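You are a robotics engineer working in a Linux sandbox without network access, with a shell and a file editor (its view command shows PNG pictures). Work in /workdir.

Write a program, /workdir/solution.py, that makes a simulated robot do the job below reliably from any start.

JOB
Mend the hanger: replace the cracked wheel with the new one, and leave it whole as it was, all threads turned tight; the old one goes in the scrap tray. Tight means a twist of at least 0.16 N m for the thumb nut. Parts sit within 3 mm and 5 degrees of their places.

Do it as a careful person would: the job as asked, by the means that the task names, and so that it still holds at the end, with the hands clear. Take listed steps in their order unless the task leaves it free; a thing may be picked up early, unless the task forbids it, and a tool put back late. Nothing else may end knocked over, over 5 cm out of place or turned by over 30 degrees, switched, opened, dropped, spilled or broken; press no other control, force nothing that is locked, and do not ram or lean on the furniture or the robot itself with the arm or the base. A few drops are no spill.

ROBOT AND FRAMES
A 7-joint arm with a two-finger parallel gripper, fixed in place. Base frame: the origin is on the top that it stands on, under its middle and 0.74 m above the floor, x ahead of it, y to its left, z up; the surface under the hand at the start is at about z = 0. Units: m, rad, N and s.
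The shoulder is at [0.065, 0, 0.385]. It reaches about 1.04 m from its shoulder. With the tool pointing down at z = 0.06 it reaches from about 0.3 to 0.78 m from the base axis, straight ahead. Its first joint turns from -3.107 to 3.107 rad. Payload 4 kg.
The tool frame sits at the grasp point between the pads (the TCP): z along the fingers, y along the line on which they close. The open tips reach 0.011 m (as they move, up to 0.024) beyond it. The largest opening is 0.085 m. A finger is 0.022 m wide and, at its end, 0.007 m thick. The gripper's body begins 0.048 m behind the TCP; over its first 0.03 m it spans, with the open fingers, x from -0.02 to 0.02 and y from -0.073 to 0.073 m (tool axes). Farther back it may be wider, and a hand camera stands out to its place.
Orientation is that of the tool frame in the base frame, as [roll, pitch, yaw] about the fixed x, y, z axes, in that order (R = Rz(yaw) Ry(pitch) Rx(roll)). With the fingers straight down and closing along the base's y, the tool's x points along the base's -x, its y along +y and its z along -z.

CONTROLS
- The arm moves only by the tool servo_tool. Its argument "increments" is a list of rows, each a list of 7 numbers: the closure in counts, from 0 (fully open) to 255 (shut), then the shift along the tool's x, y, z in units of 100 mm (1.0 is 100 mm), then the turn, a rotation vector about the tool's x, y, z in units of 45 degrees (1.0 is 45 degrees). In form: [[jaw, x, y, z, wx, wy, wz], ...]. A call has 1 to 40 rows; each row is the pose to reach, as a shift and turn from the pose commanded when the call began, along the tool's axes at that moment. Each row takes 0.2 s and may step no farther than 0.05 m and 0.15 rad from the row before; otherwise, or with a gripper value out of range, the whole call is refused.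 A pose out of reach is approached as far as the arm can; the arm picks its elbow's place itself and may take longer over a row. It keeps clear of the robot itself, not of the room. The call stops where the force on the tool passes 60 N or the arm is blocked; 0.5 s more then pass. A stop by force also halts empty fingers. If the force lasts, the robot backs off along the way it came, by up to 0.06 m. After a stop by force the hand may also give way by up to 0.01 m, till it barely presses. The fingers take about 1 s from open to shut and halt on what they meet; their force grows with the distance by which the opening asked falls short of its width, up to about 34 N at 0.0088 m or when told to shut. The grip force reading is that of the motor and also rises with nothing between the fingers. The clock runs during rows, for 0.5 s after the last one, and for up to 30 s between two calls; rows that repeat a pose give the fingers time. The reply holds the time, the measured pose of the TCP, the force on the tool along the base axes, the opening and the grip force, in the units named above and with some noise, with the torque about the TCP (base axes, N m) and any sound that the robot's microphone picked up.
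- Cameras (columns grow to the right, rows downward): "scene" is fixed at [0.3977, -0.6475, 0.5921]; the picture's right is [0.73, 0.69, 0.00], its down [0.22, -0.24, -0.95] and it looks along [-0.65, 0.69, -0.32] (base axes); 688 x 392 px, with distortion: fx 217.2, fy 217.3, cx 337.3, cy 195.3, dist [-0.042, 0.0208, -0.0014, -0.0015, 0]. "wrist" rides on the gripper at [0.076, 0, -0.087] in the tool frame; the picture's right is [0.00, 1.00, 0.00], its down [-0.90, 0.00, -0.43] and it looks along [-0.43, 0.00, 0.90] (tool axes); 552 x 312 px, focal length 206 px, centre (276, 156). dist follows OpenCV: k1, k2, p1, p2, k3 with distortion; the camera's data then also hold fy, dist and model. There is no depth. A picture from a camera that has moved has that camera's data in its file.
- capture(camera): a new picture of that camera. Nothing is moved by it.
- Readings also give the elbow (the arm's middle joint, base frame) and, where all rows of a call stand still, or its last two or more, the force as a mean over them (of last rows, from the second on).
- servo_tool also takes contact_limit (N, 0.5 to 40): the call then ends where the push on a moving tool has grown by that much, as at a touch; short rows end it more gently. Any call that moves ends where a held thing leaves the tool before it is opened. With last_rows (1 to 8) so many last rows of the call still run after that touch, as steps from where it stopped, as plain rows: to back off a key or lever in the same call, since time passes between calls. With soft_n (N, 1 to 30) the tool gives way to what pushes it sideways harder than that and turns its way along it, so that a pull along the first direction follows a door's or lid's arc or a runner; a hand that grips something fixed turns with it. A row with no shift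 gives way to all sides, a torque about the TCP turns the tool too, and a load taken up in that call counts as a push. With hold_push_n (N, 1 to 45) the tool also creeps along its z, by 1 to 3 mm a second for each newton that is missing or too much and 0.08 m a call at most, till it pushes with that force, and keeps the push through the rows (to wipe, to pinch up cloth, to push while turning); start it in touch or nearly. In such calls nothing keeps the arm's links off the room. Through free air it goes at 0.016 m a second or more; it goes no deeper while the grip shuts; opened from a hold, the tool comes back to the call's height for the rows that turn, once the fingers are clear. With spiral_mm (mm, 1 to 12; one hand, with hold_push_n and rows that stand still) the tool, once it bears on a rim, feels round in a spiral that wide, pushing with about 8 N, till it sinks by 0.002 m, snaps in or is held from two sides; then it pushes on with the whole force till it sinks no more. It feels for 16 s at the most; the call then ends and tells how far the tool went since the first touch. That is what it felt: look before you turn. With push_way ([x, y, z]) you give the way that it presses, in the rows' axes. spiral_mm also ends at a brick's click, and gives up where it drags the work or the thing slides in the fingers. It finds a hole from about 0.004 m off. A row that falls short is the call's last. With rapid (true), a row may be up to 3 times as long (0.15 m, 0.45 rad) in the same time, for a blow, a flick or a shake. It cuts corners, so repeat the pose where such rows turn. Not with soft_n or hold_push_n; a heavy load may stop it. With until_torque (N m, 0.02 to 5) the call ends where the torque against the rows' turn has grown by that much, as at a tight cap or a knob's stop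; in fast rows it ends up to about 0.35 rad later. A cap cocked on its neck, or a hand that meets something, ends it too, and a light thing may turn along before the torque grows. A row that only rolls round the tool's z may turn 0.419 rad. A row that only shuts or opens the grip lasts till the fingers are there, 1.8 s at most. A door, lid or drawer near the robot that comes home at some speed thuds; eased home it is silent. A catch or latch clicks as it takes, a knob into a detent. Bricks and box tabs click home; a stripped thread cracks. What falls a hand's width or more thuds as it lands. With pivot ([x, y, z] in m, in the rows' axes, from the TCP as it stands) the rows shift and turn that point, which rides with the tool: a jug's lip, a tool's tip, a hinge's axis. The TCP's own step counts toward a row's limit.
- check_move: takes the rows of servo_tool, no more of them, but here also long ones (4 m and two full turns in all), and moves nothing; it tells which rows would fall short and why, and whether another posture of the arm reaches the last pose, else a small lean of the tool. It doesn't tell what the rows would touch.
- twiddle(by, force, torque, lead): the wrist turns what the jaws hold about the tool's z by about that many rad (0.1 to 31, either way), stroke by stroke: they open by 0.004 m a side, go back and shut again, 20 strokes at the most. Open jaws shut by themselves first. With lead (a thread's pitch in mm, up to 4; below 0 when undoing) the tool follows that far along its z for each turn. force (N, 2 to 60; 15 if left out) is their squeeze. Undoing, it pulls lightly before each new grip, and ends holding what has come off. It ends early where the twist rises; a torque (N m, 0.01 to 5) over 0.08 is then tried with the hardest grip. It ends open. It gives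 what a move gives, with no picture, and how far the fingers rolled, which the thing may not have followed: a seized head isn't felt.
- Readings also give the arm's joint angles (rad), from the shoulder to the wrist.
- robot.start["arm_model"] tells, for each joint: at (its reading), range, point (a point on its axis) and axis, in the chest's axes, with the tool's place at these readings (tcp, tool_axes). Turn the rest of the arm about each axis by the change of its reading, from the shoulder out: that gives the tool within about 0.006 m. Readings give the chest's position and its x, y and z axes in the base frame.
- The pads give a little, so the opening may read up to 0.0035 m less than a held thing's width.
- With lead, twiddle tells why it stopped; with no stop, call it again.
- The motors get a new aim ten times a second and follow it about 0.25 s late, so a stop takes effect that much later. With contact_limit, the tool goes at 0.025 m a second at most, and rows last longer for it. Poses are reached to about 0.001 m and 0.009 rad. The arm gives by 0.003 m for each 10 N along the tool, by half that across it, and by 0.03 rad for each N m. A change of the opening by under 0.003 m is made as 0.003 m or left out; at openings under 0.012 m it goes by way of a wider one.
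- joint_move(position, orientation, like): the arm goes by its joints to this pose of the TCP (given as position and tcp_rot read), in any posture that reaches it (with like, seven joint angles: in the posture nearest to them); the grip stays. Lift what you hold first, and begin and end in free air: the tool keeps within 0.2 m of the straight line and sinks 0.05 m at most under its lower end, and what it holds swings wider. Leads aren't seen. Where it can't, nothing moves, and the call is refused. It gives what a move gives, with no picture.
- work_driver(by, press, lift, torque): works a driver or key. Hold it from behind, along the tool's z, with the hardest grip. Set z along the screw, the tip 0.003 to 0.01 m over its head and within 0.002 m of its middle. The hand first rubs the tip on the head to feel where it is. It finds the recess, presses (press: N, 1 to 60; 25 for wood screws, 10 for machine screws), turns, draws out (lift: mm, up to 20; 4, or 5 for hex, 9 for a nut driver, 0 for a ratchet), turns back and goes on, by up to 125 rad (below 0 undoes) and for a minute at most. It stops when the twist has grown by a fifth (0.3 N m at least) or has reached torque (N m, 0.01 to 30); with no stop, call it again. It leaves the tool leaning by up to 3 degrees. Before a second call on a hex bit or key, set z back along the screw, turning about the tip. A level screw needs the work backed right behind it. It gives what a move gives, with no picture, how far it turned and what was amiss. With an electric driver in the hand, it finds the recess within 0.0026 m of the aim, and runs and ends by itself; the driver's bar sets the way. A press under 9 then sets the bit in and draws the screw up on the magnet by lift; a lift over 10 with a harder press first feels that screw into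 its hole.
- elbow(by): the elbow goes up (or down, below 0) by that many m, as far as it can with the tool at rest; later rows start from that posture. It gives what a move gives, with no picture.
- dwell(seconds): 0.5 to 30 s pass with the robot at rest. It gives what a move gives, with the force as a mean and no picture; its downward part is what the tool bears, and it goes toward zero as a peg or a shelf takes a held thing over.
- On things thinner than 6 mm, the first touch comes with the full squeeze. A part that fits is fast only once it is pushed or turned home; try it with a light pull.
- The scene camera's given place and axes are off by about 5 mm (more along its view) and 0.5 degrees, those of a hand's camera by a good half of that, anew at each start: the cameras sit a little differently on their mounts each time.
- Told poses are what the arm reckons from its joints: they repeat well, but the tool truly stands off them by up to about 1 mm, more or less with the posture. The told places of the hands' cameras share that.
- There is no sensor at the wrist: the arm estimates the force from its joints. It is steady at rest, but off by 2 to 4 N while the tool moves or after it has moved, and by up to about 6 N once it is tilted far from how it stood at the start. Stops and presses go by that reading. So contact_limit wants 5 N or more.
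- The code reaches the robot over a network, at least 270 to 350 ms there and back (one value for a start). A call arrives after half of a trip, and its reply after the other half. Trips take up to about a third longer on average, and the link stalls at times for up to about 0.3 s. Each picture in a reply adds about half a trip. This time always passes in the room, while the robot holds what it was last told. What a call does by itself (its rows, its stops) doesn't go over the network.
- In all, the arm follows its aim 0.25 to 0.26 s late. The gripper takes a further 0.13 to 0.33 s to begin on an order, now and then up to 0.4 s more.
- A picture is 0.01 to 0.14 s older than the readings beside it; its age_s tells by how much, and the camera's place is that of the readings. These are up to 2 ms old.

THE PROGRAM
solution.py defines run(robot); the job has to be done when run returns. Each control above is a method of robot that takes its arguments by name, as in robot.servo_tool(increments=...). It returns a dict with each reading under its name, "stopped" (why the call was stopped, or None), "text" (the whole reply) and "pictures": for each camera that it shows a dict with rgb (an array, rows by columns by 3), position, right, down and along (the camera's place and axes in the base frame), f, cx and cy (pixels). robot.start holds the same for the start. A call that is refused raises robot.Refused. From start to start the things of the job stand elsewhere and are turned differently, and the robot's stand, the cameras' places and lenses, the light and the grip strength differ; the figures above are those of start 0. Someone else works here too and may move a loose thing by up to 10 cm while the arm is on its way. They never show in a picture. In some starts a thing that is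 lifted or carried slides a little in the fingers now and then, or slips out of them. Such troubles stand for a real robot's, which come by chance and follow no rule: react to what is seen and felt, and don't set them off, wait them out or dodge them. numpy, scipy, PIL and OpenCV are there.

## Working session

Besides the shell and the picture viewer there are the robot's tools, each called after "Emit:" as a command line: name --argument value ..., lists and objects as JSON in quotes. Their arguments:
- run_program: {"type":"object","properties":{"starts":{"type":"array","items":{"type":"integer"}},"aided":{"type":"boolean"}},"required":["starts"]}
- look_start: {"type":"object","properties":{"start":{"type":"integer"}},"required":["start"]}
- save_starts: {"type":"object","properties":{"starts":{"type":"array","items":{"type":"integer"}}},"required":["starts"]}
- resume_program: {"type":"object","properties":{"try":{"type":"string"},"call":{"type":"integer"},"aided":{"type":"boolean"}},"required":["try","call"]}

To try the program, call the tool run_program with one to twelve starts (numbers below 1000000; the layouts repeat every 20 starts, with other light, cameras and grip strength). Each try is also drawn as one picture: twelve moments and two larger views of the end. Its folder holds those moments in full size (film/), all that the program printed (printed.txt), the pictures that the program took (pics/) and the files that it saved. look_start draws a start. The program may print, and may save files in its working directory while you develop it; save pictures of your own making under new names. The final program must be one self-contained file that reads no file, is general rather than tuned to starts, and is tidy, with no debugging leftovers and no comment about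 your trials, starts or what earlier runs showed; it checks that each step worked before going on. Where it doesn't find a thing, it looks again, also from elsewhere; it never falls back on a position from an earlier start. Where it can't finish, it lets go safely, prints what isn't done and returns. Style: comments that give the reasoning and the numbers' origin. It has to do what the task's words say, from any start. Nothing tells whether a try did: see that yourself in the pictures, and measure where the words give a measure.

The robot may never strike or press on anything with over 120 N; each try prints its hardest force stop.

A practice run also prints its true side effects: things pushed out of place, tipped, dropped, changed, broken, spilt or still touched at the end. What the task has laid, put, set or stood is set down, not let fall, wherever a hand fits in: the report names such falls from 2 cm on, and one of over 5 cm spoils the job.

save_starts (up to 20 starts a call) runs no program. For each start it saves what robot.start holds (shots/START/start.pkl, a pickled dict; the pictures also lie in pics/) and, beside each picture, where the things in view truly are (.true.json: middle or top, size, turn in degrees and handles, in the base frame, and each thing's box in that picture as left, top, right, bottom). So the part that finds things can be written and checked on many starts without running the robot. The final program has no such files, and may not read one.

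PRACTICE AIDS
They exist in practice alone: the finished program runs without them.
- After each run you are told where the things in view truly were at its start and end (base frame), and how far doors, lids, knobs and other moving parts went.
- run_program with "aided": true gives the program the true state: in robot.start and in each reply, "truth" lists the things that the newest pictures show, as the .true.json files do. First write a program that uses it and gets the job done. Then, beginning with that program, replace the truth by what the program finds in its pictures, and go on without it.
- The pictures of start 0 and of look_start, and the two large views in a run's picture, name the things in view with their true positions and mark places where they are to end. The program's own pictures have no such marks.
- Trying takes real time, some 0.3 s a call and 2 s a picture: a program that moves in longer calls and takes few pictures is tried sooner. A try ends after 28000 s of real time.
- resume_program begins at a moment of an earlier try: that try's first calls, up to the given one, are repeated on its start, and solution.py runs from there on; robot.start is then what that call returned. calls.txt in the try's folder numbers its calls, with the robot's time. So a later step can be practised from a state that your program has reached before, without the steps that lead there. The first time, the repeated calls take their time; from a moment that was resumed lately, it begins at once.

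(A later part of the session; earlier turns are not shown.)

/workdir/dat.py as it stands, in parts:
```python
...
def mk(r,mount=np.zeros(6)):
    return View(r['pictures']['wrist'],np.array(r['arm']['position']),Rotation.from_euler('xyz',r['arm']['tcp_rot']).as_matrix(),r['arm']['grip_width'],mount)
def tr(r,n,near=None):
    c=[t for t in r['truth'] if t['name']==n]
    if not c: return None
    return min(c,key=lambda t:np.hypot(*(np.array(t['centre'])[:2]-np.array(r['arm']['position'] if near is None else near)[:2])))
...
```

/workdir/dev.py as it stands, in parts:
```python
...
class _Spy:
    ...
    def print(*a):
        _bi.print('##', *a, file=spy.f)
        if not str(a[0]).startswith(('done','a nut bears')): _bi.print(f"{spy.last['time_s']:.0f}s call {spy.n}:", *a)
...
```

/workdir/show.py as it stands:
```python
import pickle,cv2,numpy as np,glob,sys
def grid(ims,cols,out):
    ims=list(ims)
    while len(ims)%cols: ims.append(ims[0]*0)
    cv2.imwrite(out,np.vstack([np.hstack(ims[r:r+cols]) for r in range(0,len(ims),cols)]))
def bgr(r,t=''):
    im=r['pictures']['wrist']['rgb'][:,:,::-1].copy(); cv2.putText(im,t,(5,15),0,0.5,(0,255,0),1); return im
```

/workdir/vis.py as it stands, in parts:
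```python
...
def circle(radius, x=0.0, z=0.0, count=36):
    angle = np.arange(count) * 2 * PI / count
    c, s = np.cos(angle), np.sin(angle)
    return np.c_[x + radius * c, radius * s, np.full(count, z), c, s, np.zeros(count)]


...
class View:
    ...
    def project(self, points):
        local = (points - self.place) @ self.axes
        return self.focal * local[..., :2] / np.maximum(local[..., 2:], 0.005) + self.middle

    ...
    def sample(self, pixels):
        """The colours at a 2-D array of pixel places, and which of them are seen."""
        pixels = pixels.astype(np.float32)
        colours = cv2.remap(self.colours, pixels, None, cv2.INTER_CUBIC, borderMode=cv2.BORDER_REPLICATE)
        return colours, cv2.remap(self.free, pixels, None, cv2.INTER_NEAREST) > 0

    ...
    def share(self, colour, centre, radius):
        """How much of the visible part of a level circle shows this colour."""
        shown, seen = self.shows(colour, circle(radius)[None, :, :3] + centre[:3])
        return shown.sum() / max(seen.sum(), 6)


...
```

```bash
cd /workdir && cat > t22.py <<'E'
from dat import *
ims=[]
for d,ns in (('339',(227,)),('335',(394,461,463,)),('340',(163,165)),('333',(228,230,237))):
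    L=pickle.load(open(f'runs/021_start{d}/log.pkl','rb'))
    for n in ns:
        r=min(L,key=lambda r:abs(r['n']-n)); ims.append(bgr(r,f"{d} {r['n']}"))
        if 'scrap' in r['tag']:
            v=mk(r,r['mount']); t=tr(r,'cracked wheel'); p=np.array(t['centre'])+[0,0,.009]
            print(d,v.share('yellow',p,.019),v.share('red',p,.04),np.round(v.sample(v.project(circle(.019)[None,::4,:3]+p))[0]).tolist())
grid(ims[:9],3,'view/a.png')
E
python t22.py
```

```text
339 0.5833333333333334 1.0 [[[95.0, -9.0, 43.0], [95.0, -9.0, 44.0], [94.0, -8.0, 45.0], [93.0, -8.0, 46.0], [92.0, -5.0, 47.0], [90.0, -3.0, 50.0], [90.0, -2.0, 49.0], [91.0, -2.0, 43.0], [93.0, -7.0, 44.0]]]
335 0.5277777777777778 1.0 [[[95.0, -7.0, 46.0], [95.0, -7.0, 46.0], [93.0, -5.0, 46.0], [94.0, -6.0, 46.0], [96.0, -7.0, 43.0], [95.0, -6.0, 44.0], [95.0, -6.0, 44.0], [92.0, -3.0, 43.0], [94.0, -5.0, 45.0]]]
```

View /workdir/view/a.png

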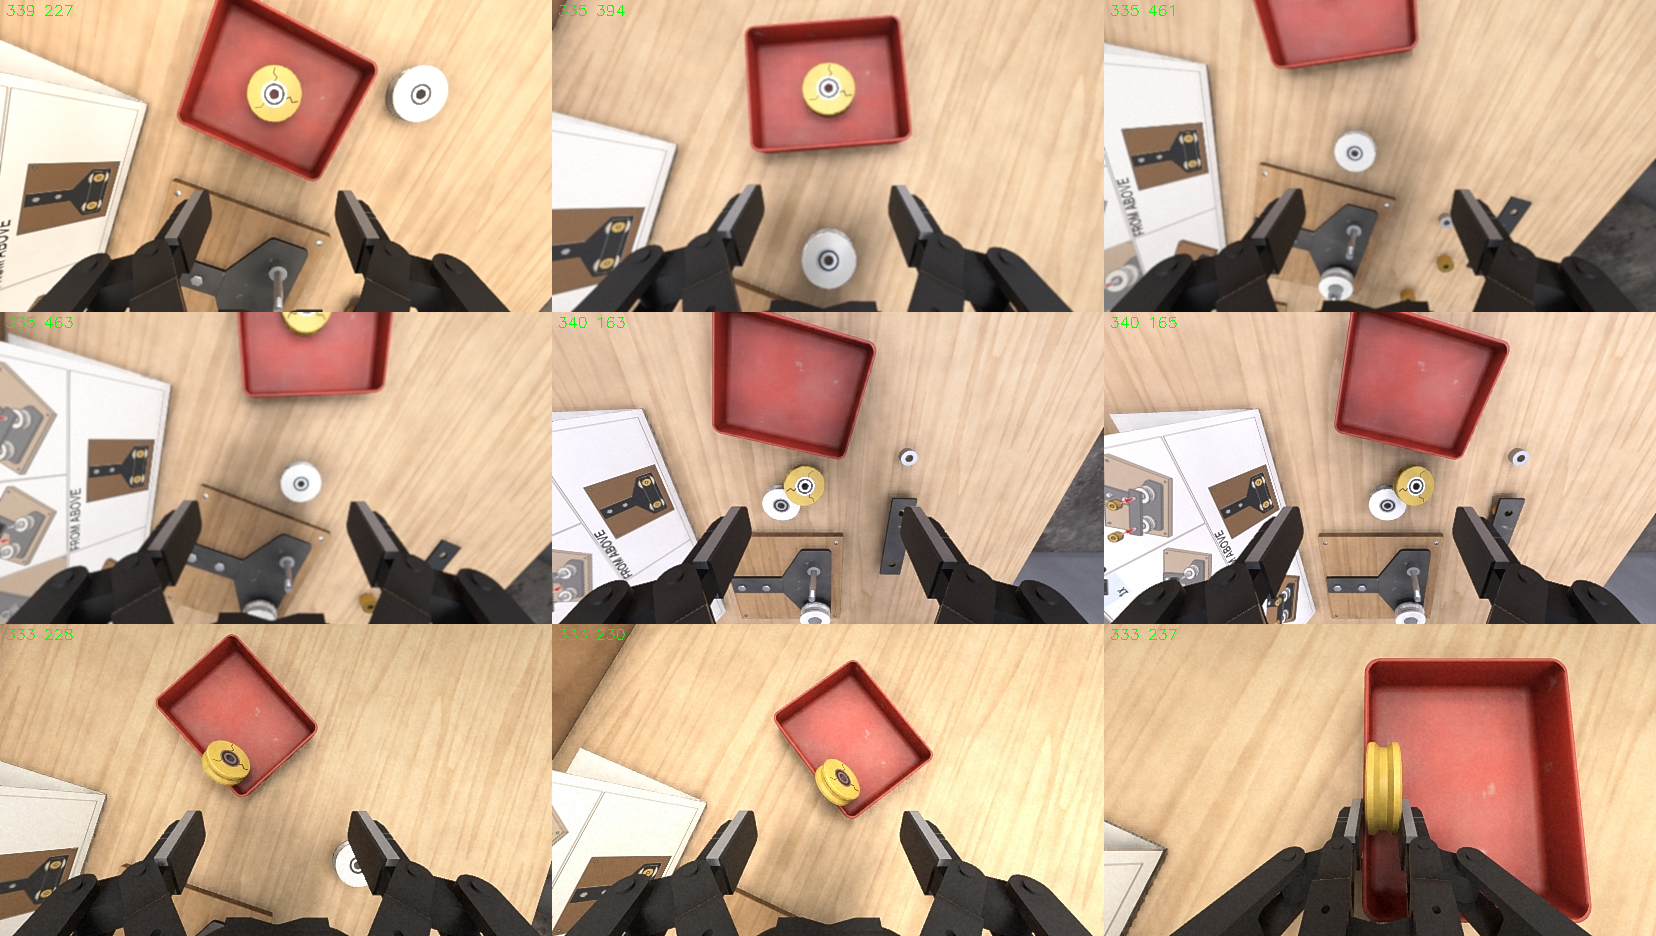

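```bash
cd /workdir && ls && wc -l vis.py act.py && cat vis.py
```

```text
__pycache__
act.py
act_v1.py
act_v2.py
base.py
build.sh
dat.py
dev.py
drop.py
drops.py
f.sh
mont.py
pics
probe.py
runs
shots
show.py
solution.py
start0
t1.py
t10.py
t11.py
t12.py
t13.py
t14.py
t15.pkl
t15.py
t16.py
t17.py
t18.py
t19.py
t2.py
t20.py
t21.py
t22.py
t3.py
t4.py
t5.py
t6.py
t7.py
t8.py
t9.py
tab.py
v.sh
view
vis.py
vis_v1.py
vis_v2.py
  324 vis.py
  689 act.py
 1013 total
"""Replaces the cracked wheel of a two-wheel hanger.

Each of the hanger's two studs carries a spacer, a wheel and a second spacer; a cover plate
spans both, and a thumb nut on each stud clamps the stack. The nuts, the plate, one spacer and
the cracked wheel come off, the new wheel goes on, and the rest goes back in reverse order.

Things are found by matching their outlines in pictures of the wrist camera. The last half
millimetre of each fit is left to touch. Lengths are in m, heights are above the bench.
"""
import cv2
import numpy as np
from scipy.spatial.transform import Rotation

PI = np.pi
UP = np.array([0.0, 0.0, 1.0])


class Mishap(Exception):
    """A step went wrong in a way that another attempt may mend."""


class Unfinished(Exception):
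    """The job cannot go on."""


# ------------------------------------------------------------------------------ shapes

def yaw_matrix(yaw):
    return Rotation.from_euler("z", yaw).as_matrix()


def tip_reach(opening):
    """How far the finger tips stand beyond the TCP: they swing on links 57 mm long."""
    return np.sqrt(0.05715 ** 2 - (opening / 2 - 0.0053) ** 2) - 0.0324


# An outline is a table of edge points: x, y, z, the level normal's x and y, and the depth of
# the wall under the edge where that wall looks like the face (its foot is then what is seen).

def circle(radius, x=0.0, z=0.0, count=36):
    angle = np.arange(count) * 2 * PI / count
    c, s = np.cos(angle), np.sin(angle)
    return np.c_[x + radius * c, radius * s, np.full(count, z), c, s, np.zeros(count)]


def line(a, b, z=0.0, wall=0.0):
    """A straight edge from a to b, with the part on its left."""
    a, b = np.array(a), np.array(b)
    length = np.linalg.norm(b - a)
    count = max(2, int(length / 0.004))
    points = a + np.outer((np.arange(count) + 0.5) / count, b - a)
    normal = np.array([b[1] - a[1], a[0] - b[0]]) / length
    return np.c_[points, np.tile([z, *normal, wall], (count, 1))]


def rectangle(x, y, z=0.0, wall=0.0):
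    corners = [(-x, -y), (x, -y), (x, y), (-x, y)]
    return np.vstack([line(corners[i - 1], corners[i], z, wall) for i in range(4)])


# The hanger's frame lies on the bench, midway between the studs, with y along the strap.
STUD_X = 0.055
STUD_TOP = 0.079
PITCH = 0.00125
WHEEL_TOP, SPACER_TOP, PLATE_TOP, NUT_TOP = 0.048, 0.060, 0.065, 0.082
NUT_TOP_LOOSE = 0.091    # a nut that rests on the start of the thread, 7.3 turns up

# The whole hanger as it appears in a picture, where blur lets bright things grow by 0.5 mm:
# the straight edges of the back plate and strap, the cover plate, and the nuts.
BACK_PLATE = [((-0.08, -0.03), (0.08, -0.03)), ((0.09, -0.022), (0.09, 0.012)),
              ((0.08, 0.0276), (0.024, 0.0594)), ((0.0211, 0.064), (0.0211, 0.152)),
              ((0.018, 0.1552), (-0.018, 0.1552)), ((-0.0211, 0.152), (-0.0211, 0.064)),
              ((-0.024, 0.0594), (-0.08, 0.0276)), ((-0.09, 0.012), (-0.09, -0.022))]
HANGER = np.vstack([*(line(a, b, 0.0164, 0.0033) for a, b in BACK_PLATE),
                    rectangle(0.0797, 0.0177, 0.0646, 0.005),
                    *(circle(0.0149, x, 0.081) for x in (-STUD_X, STUD_X)),
                    *(circle(0.0051, x, 0.081, 12) for x in (-STUD_X, STUD_X))])


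class Kind:
    """What a sort of part looks like and how it is held."""

    def __init__(self, outline, colour, face, width, height, depth):
        self.outline = outline                   # the edges of its top face
        self.colour, self.face = colour, face    # what that face shows, and at which radius
        self.width, self.height = width, height  # the width is what the jaws read on it
        # How far under its top the finger tips reach: 1.5 mm short of what it stands on,
        # except where there is air under it.
        self.depth = depth


NUT = Kind(np.vstack([circle(0.0145), circle(0.005, count=12)]), "brass", 0.010, 0.028, 0.016, 0.0145)
SPACER = Kind(np.vstack([circle(0.011), circle(0.0053, count=16)]), "steel", 0.008, 0.0215, 0.012, 0.0105)
WHEEL_EDGES = np.vstack([circle(0.0272, count=48), circle(0.0105, count=16), circle(0.005, count=8)])
NEW_WHEEL = Kind(WHEEL_EDGES, "steel", 0.019, 0.0545, 0.018, 0.0165)
OLD_WHEEL = Kind(WHEEL_EDGES, "yellow", 0.019, 0.0545, 0.018, 0.018)
PLATE = Kind(np.vstack([rectangle(0.0797, 0.0177, wall=0.005),
                        *(circle(0.0057, x, count=16) for x in (-STUD_X, STUD_X))]),
             "steel", 0.012, 0.0355, 0.005, 0.013)
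TRAY = Kind(rectangle(0.065, 0.08), "red", 0.045, 0.13, 0.035, 0.0)
TRAY_FLOOR = 0.004


# ------------------------------------------------------------------------------ seeing

BENCH = np.array([75.0, 7.0, 28.0])    # its lightness, redness and yellowness in neutral light


class View:
    """A wrist picture, with the camera's pose and the pixels that the hand leaves free."""

    def __init__(self, picture, tcp, axes, opening, mount):
        # Lightness, then redness and yellowness in percent of it, which shade leaves alone.
        self.colours = cv2.cvtColor(picture["rgb"].astype(np.float32) / 255, cv2.COLOR_RGB2Lab)
        self.colours[..., 1:] *= 100 / (self.colours[..., :1] + 16)
        # The bench fills most of each picture, so it serves to take out the colour cast.
        woody = self.colours[(np.abs(self.colours[..., 1:] - BENCH[1:]) < (17, 14)).all(2)]
        bench = np.median(np.vstack([woody, BENCH]), axis=0)
        self.colours[..., 1:] += BENCH[1:] - bench[1:]
        self.glare = (bench[0] + 100) / 2    # halfway from its lightness to white
        self.told_place = np.array(picture["position"])
        self.told_axes = np.array([picture["right"], picture["down"], picture["along"]]).T
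        self.focal = picture["f"]
        self.middle = np.array([picture["cx"], picture["cy"]]) - 0.5
        self.set_mount(mount)
        self.free = self.free_pixels(tcp, axes, opening)

    def set_mount(self, mount):
        """mount: the camera's true shift and turn from its told pose, in its own axes."""
        self.place = self.told_place + self.told_axes @ mount[:3]
        self.axes = self.told_axes @ Rotation.from_rotvec(mount[3:]).as_matrix()

    def project(self, points):
        local = (points - self.place) @ self.axes
        return self.focal * local[..., :2] / np.maximum(local[..., 2:], 0.005) + self.middle

    def free_pixels(self, tcp, axes, opening):
        """Blanks the fingers and their links (as boxes in the tool frame) and the palm."""
        def box(x, ys, zs):
            return [[a, b, c] for a in (-x, x) for b in ys for c in zs]

        free = np.ones(self.colours.shape[:2], np.float32)
        tip, half = tip_reach(opening), opening / 2
        finger = box(0.012, (half, half + 0.009), (tip + 0.002, tip - 0.04))
        finger += box(0.012, [half + 0.016], [tip - 0.035])
        links = box(0.02, (half - 0.004, half + 0.024), [tip - 0.034])
        links += box(0.02, (0.005, 0.075), [-0.075])
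        for corners in (finger, links):
            for side in (1, -1):
                pixels = self.project((np.array(corners) * [1, side, 1]) @ axes.T + tcp)
                cv2.fillConvexPoly(free, cv2.convexHull(np.round(pixels).astype(np.int32)), 0)
        free[int(0.92 * len(free)):] = 0
        return free

    def sample(self, pixels):
        """The colours at a 2-D array of pixel places, and which of them are seen."""
        pixels = pixels.astype(np.float32)
        colours = cv2.remap(self.colours, pixels, None, cv2.INTER_CUBIC, borderMode=cv2.BORDER_REPLICATE)
        return colours, cv2.remap(self.free, pixels, None, cv2.INTER_NEAREST) > 0

    def shows(self, colour, points):
        """At which of a 2-D array of points this colour shows, and which of them are seen.

        Yellowness is 28 on the bench, 39 on the hanger's board, 4 on steel and the new wheel,
        and 56 on brass and the old wheel; redness is 50 on the tray. The limits lie between.
        Right under the camera a level brass face glares white.
        """
        colours, seen = self.sample(self.project(points))
        light, red, yellow = np.moveaxis(colours, -1, 0)
        shown = {"wood": (yellow > 16) & (yellow < 45) & (red < 22),
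                 "steel": yellow < 16,
                 "yellow": (yellow > 45) & (red < 25),
                 "brass": ((yellow > 45) & (red < 25)) | (light > self.glare),
                 "red": red > 28}[colour]
        return shown & seen, seen

    def share(self, colour, centre, radius):
        """How much of the visible part of a level circle shows this colour."""
        shown, seen = self.shows(colour, circle(radius)[None, :, :3] + centre[:3])
        return shown.sum() / max(seen.sum(), 6)


def level_grid(centre, z, cells, cell):
    """Points of a level map around centre: columns go along x, rows along y."""
    steps = np.arange(-cells, cells + 1) * cell
    x, y = np.meshgrid(centre[0] + steps, centre[1] + steps)
    return np.dstack([x, y, np.full_like(x, z)])


def edge_directions(view, grid):
    """Maps of cos and sin of twice the colour gradient's angle, and of what is seen."""
    colours, seen = view.sample(view.project(grid))
    colours[..., 0] = 70 * np.log(np.maximum(colours[..., 0], 0) + 16)    # edges in shade count too
    gx = cv2.Sobel(colours, cv2.CV_32F, 1, 0, scale=0.125)
    gy = cv2.Sobel(colours, cv2.CV_32F, 0, 1, scale=0.125)
    xx, yy, xy = (gx * gx).sum(2), (gy * gy).sum(2), (gx * gy).sum(2)
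    weight = seen / (xx + yy + 3.0 ** 2)    # wood grain and noise stay under 3 units a cell
    return np.float32([(xx - yy) * weight, 2 * xy * weight, seen])


def match(views, outline, centre, half, heights, yaws):
    """Poses (x, y, z, yaw) within half of centre where the outline lies on edges, best first.

    Each comes with a score: about 0.8 for a thing in plain view, under 0.4 for most clutter.
    """
    cell = np.linalg.norm(views[0].place - [centre[0], centre[1], np.mean(heights)]) / views[0].focal
    rim = int(np.hypot(outline[:, 0], outline[:, 1]).max() / cell) + 2
    cells = int(half / cell)
    levels = [outline[outline[:, 2] == level] for level in np.unique(outline[:, 2])]

    def scores(maps, yaw):
        sums = np.zeros((3, *best.shape))
        for edges, images in zip(levels, maps):
            col, row = np.round(yaw_matrix(yaw)[:2, :2] @ edges[:, :2].T / cell).astype(int) + rim
            angle = 2 * (np.arctan2(edges[:, 4], edges[:, 3]) + yaw)
            for total, image, values in zip(sums, images, (np.cos(angle), np.sin(angle), 1)):
                kernel = np.zeros((2 * rim + 1, 2 * rim + 1), np.float32)
                np.add.at(kernel, (row, col), values / len(outline))
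                total += cv2.matchTemplate(image, kernel, cv2.TM_CCORR)
        return (sums[0] + sums[1]) / np.maximum(sums[2], 0.6)    # up to 40 % may be hidden

    best = np.full((2 * cells + 1, 2 * cells + 1), -1.0)
    best_pose = np.zeros((*best.shape, 2))
    for z in heights:
        grids = [level_grid(centre, z + edges[0, 2], cells + rim, cell) for edges in levels]
        all_maps = [[edge_directions(view, grid) for grid in grids] for view in views]
        for yaw in yaws:
            score = np.min([scores(maps, yaw) for maps in all_maps], axis=0)    # all must agree
            better = score > best
            best[better], best_pose[better] = score[better], (z, yaw)
    poses = np.dstack([level_grid(centre, 0, cells, cell)[..., :2], best_pose])
    # A thing also scores a little at wrong heights, up to 15 mm beside its true place.
    peaks = best == cv2.dilate(best, np.ones([2 * int(0.018 / cell) + 1] * 2))
    return sorted(zip(best[peaks], poses[peaks]), key=lambda peak: -peak[0])


def lumps(views, kind, centre, half):
    """Places where all views show a lone patch of this colour and size, in whatever posture.

    The score is the patch's cover at its core less twice that around it: 0.35 to 0.6 for a part.
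    """
    cell, found = 0.002, []
    core, around = 0.43 * kind.height / cell, kind.width / cell
    for z in np.arange(0.008, kind.width + 0.02, 0.003):
        grid = level_grid(centre, z, int(half / cell), cell)
        patch, seen = np.swapaxes([view.shows(kind.colour, grid) for view in views], 0, 1)
        score = (cv2.GaussianBlur(np.float32(patch.all(0)), None, core)
                 - 2 * cv2.GaussianBlur(np.float32((patch | ~seen).any(0)), None, around))
        peaks = (score == cv2.dilate(score, np.ones((9, 9)))) & (score > 0.3)
        found += zip(score[peaks], grid[peaks])
    return [place for _, place in sorted(found, key=lambda peak: -peak[0])]


def place_outline(view, outline, pose):
    """The outline's points and normals in the base frame, as this view sees them."""
    turn = yaw_matrix(pose[3])
    points = outline[:, :3] @ turn.T + pose[:3]
    normals = outline[:, 3:5] @ turn[:, :2].T
    facing = ((view.place - points) * normals).sum(1) > 0
    return points - np.outer(facing * outline[:, 5], UP), normals


def nearest_edges(view, outline, pose, reach):
    """For each outline point: the strongest edge within reach pixels, the way across, a weight."""
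    points, normals = place_outline(view, outline, pose)
    pixels = view.project(points)
    along = view.project(points + 0.001 * np.cross(UP, normals)) - pixels
    along /= np.linalg.norm(along, axis=1, keepdims=True) + 1e-9
    across = along[:, ::-1] * [1, -1]
    steps = np.arange(-reach - 1, reach + 1.1, 0.5)
    probes = pixels[:, None] + steps[:, None] * across[:, None]
    (left, left_seen), (right, right_seen) = (view.sample(probes + s * along[:, None]) for s in (-0.7, 0.7))
    colours = (left + right) / 2
    slope = np.linalg.norm(colours[:, 2:] - colours[:, :-2], axis=2)
    peak = 1 + np.argmax(slope[:, 1:-1] * np.exp(-0.5 * (steps[2:-2] / reach) ** 2), axis=1)
    before, top, after = (slope[np.arange(len(slope)), peak + k] for k in (-1, 0, 1))
    shift = np.clip(0.5 * (after - before) / np.maximum(2 * top - before - after, 1e-3), -1, 1)
    valid = (left_seen & right_seen).all(1) & (top >= 0.95 * np.maximum(before, after))
    found = pixels + (steps[peak + 1] + 0.5 * shift)[:, None] * across
    return found, across, valid * np.clip((top - 2) / 6, 0, 1)


def fit(views, outline, start, spread, reaches=(2, 1.5, 1.5)):
    """Fits the outline's pose to the edges, to a fraction of a pixel (robust least squares).

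    start is the pose, followed by the camera's mount if that is to be fitted too, and spread
    says how far each of these numbers may be off. Returns the fitted numbers and the share of
    the outline that lies on an edge.
    """
    def misses(numbers):
        out = []
        for view, (found, across, _) in zip(views, edges):
            if len(numbers) > 4:
                view.set_mount(numbers[4:])
            out.append(((view.project(place_outline(view, outline, numbers)[0]) - found) * across).sum(1))
        return np.concatenate(out)

    state, units, spread = np.array(start, float), np.eye(len(start)), np.maximum(spread, 1e-7)
    for reach in reaches:
        edges = [nearest_edges(view, outline, state, reach) for view in views]
        trust = np.concatenate([edge[2] for edge in edges])
        slopes = np.array([misses(state + 1e-7 * u) - misses(state - 1e-7 * u) for u in units]).T
        slopes *= spread / 2e-7
        for _ in range(4):
            miss = misses(state)
            weight = trust / (1 + (miss / (0.3 * reach)) ** 2) ** 2
            state -= spread * np.linalg.solve(slopes.T @ (slopes * weight[:, None]) + units,
                                              slopes.T @ (weight * miss) + (state - start) / spread)
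        miss = misses(state)
    return state, np.mean((np.abs(miss) < 0.7) & (trust > 0.2))


def crack_depth(view, stud):
    """How much darker than their surroundings the thin lines on a wheel's face are."""
    ring = circle(1.0, count=180)[:, :3]
    centre = np.array([*stud[:2], WHEEL_TOP])
    colours, seen = view.sample(view.project(np.array([centre + r * ring for r in (0.017, 0.020, 0.023)])))
    light = np.tile(colours[..., 0] + 16, 3)
    dips = (1 - light / cv2.morphologyEx(light, cv2.MORPH_CLOSE, np.ones((1, 9))))[:, 180:360]
    away = (centre - view.place) * [1, 1, 0]
    behind_stud = ring @ away > 0.7 * np.linalg.norm(away)
    return np.median(np.max(dips * seen * ~behind_stud, axis=1))
```

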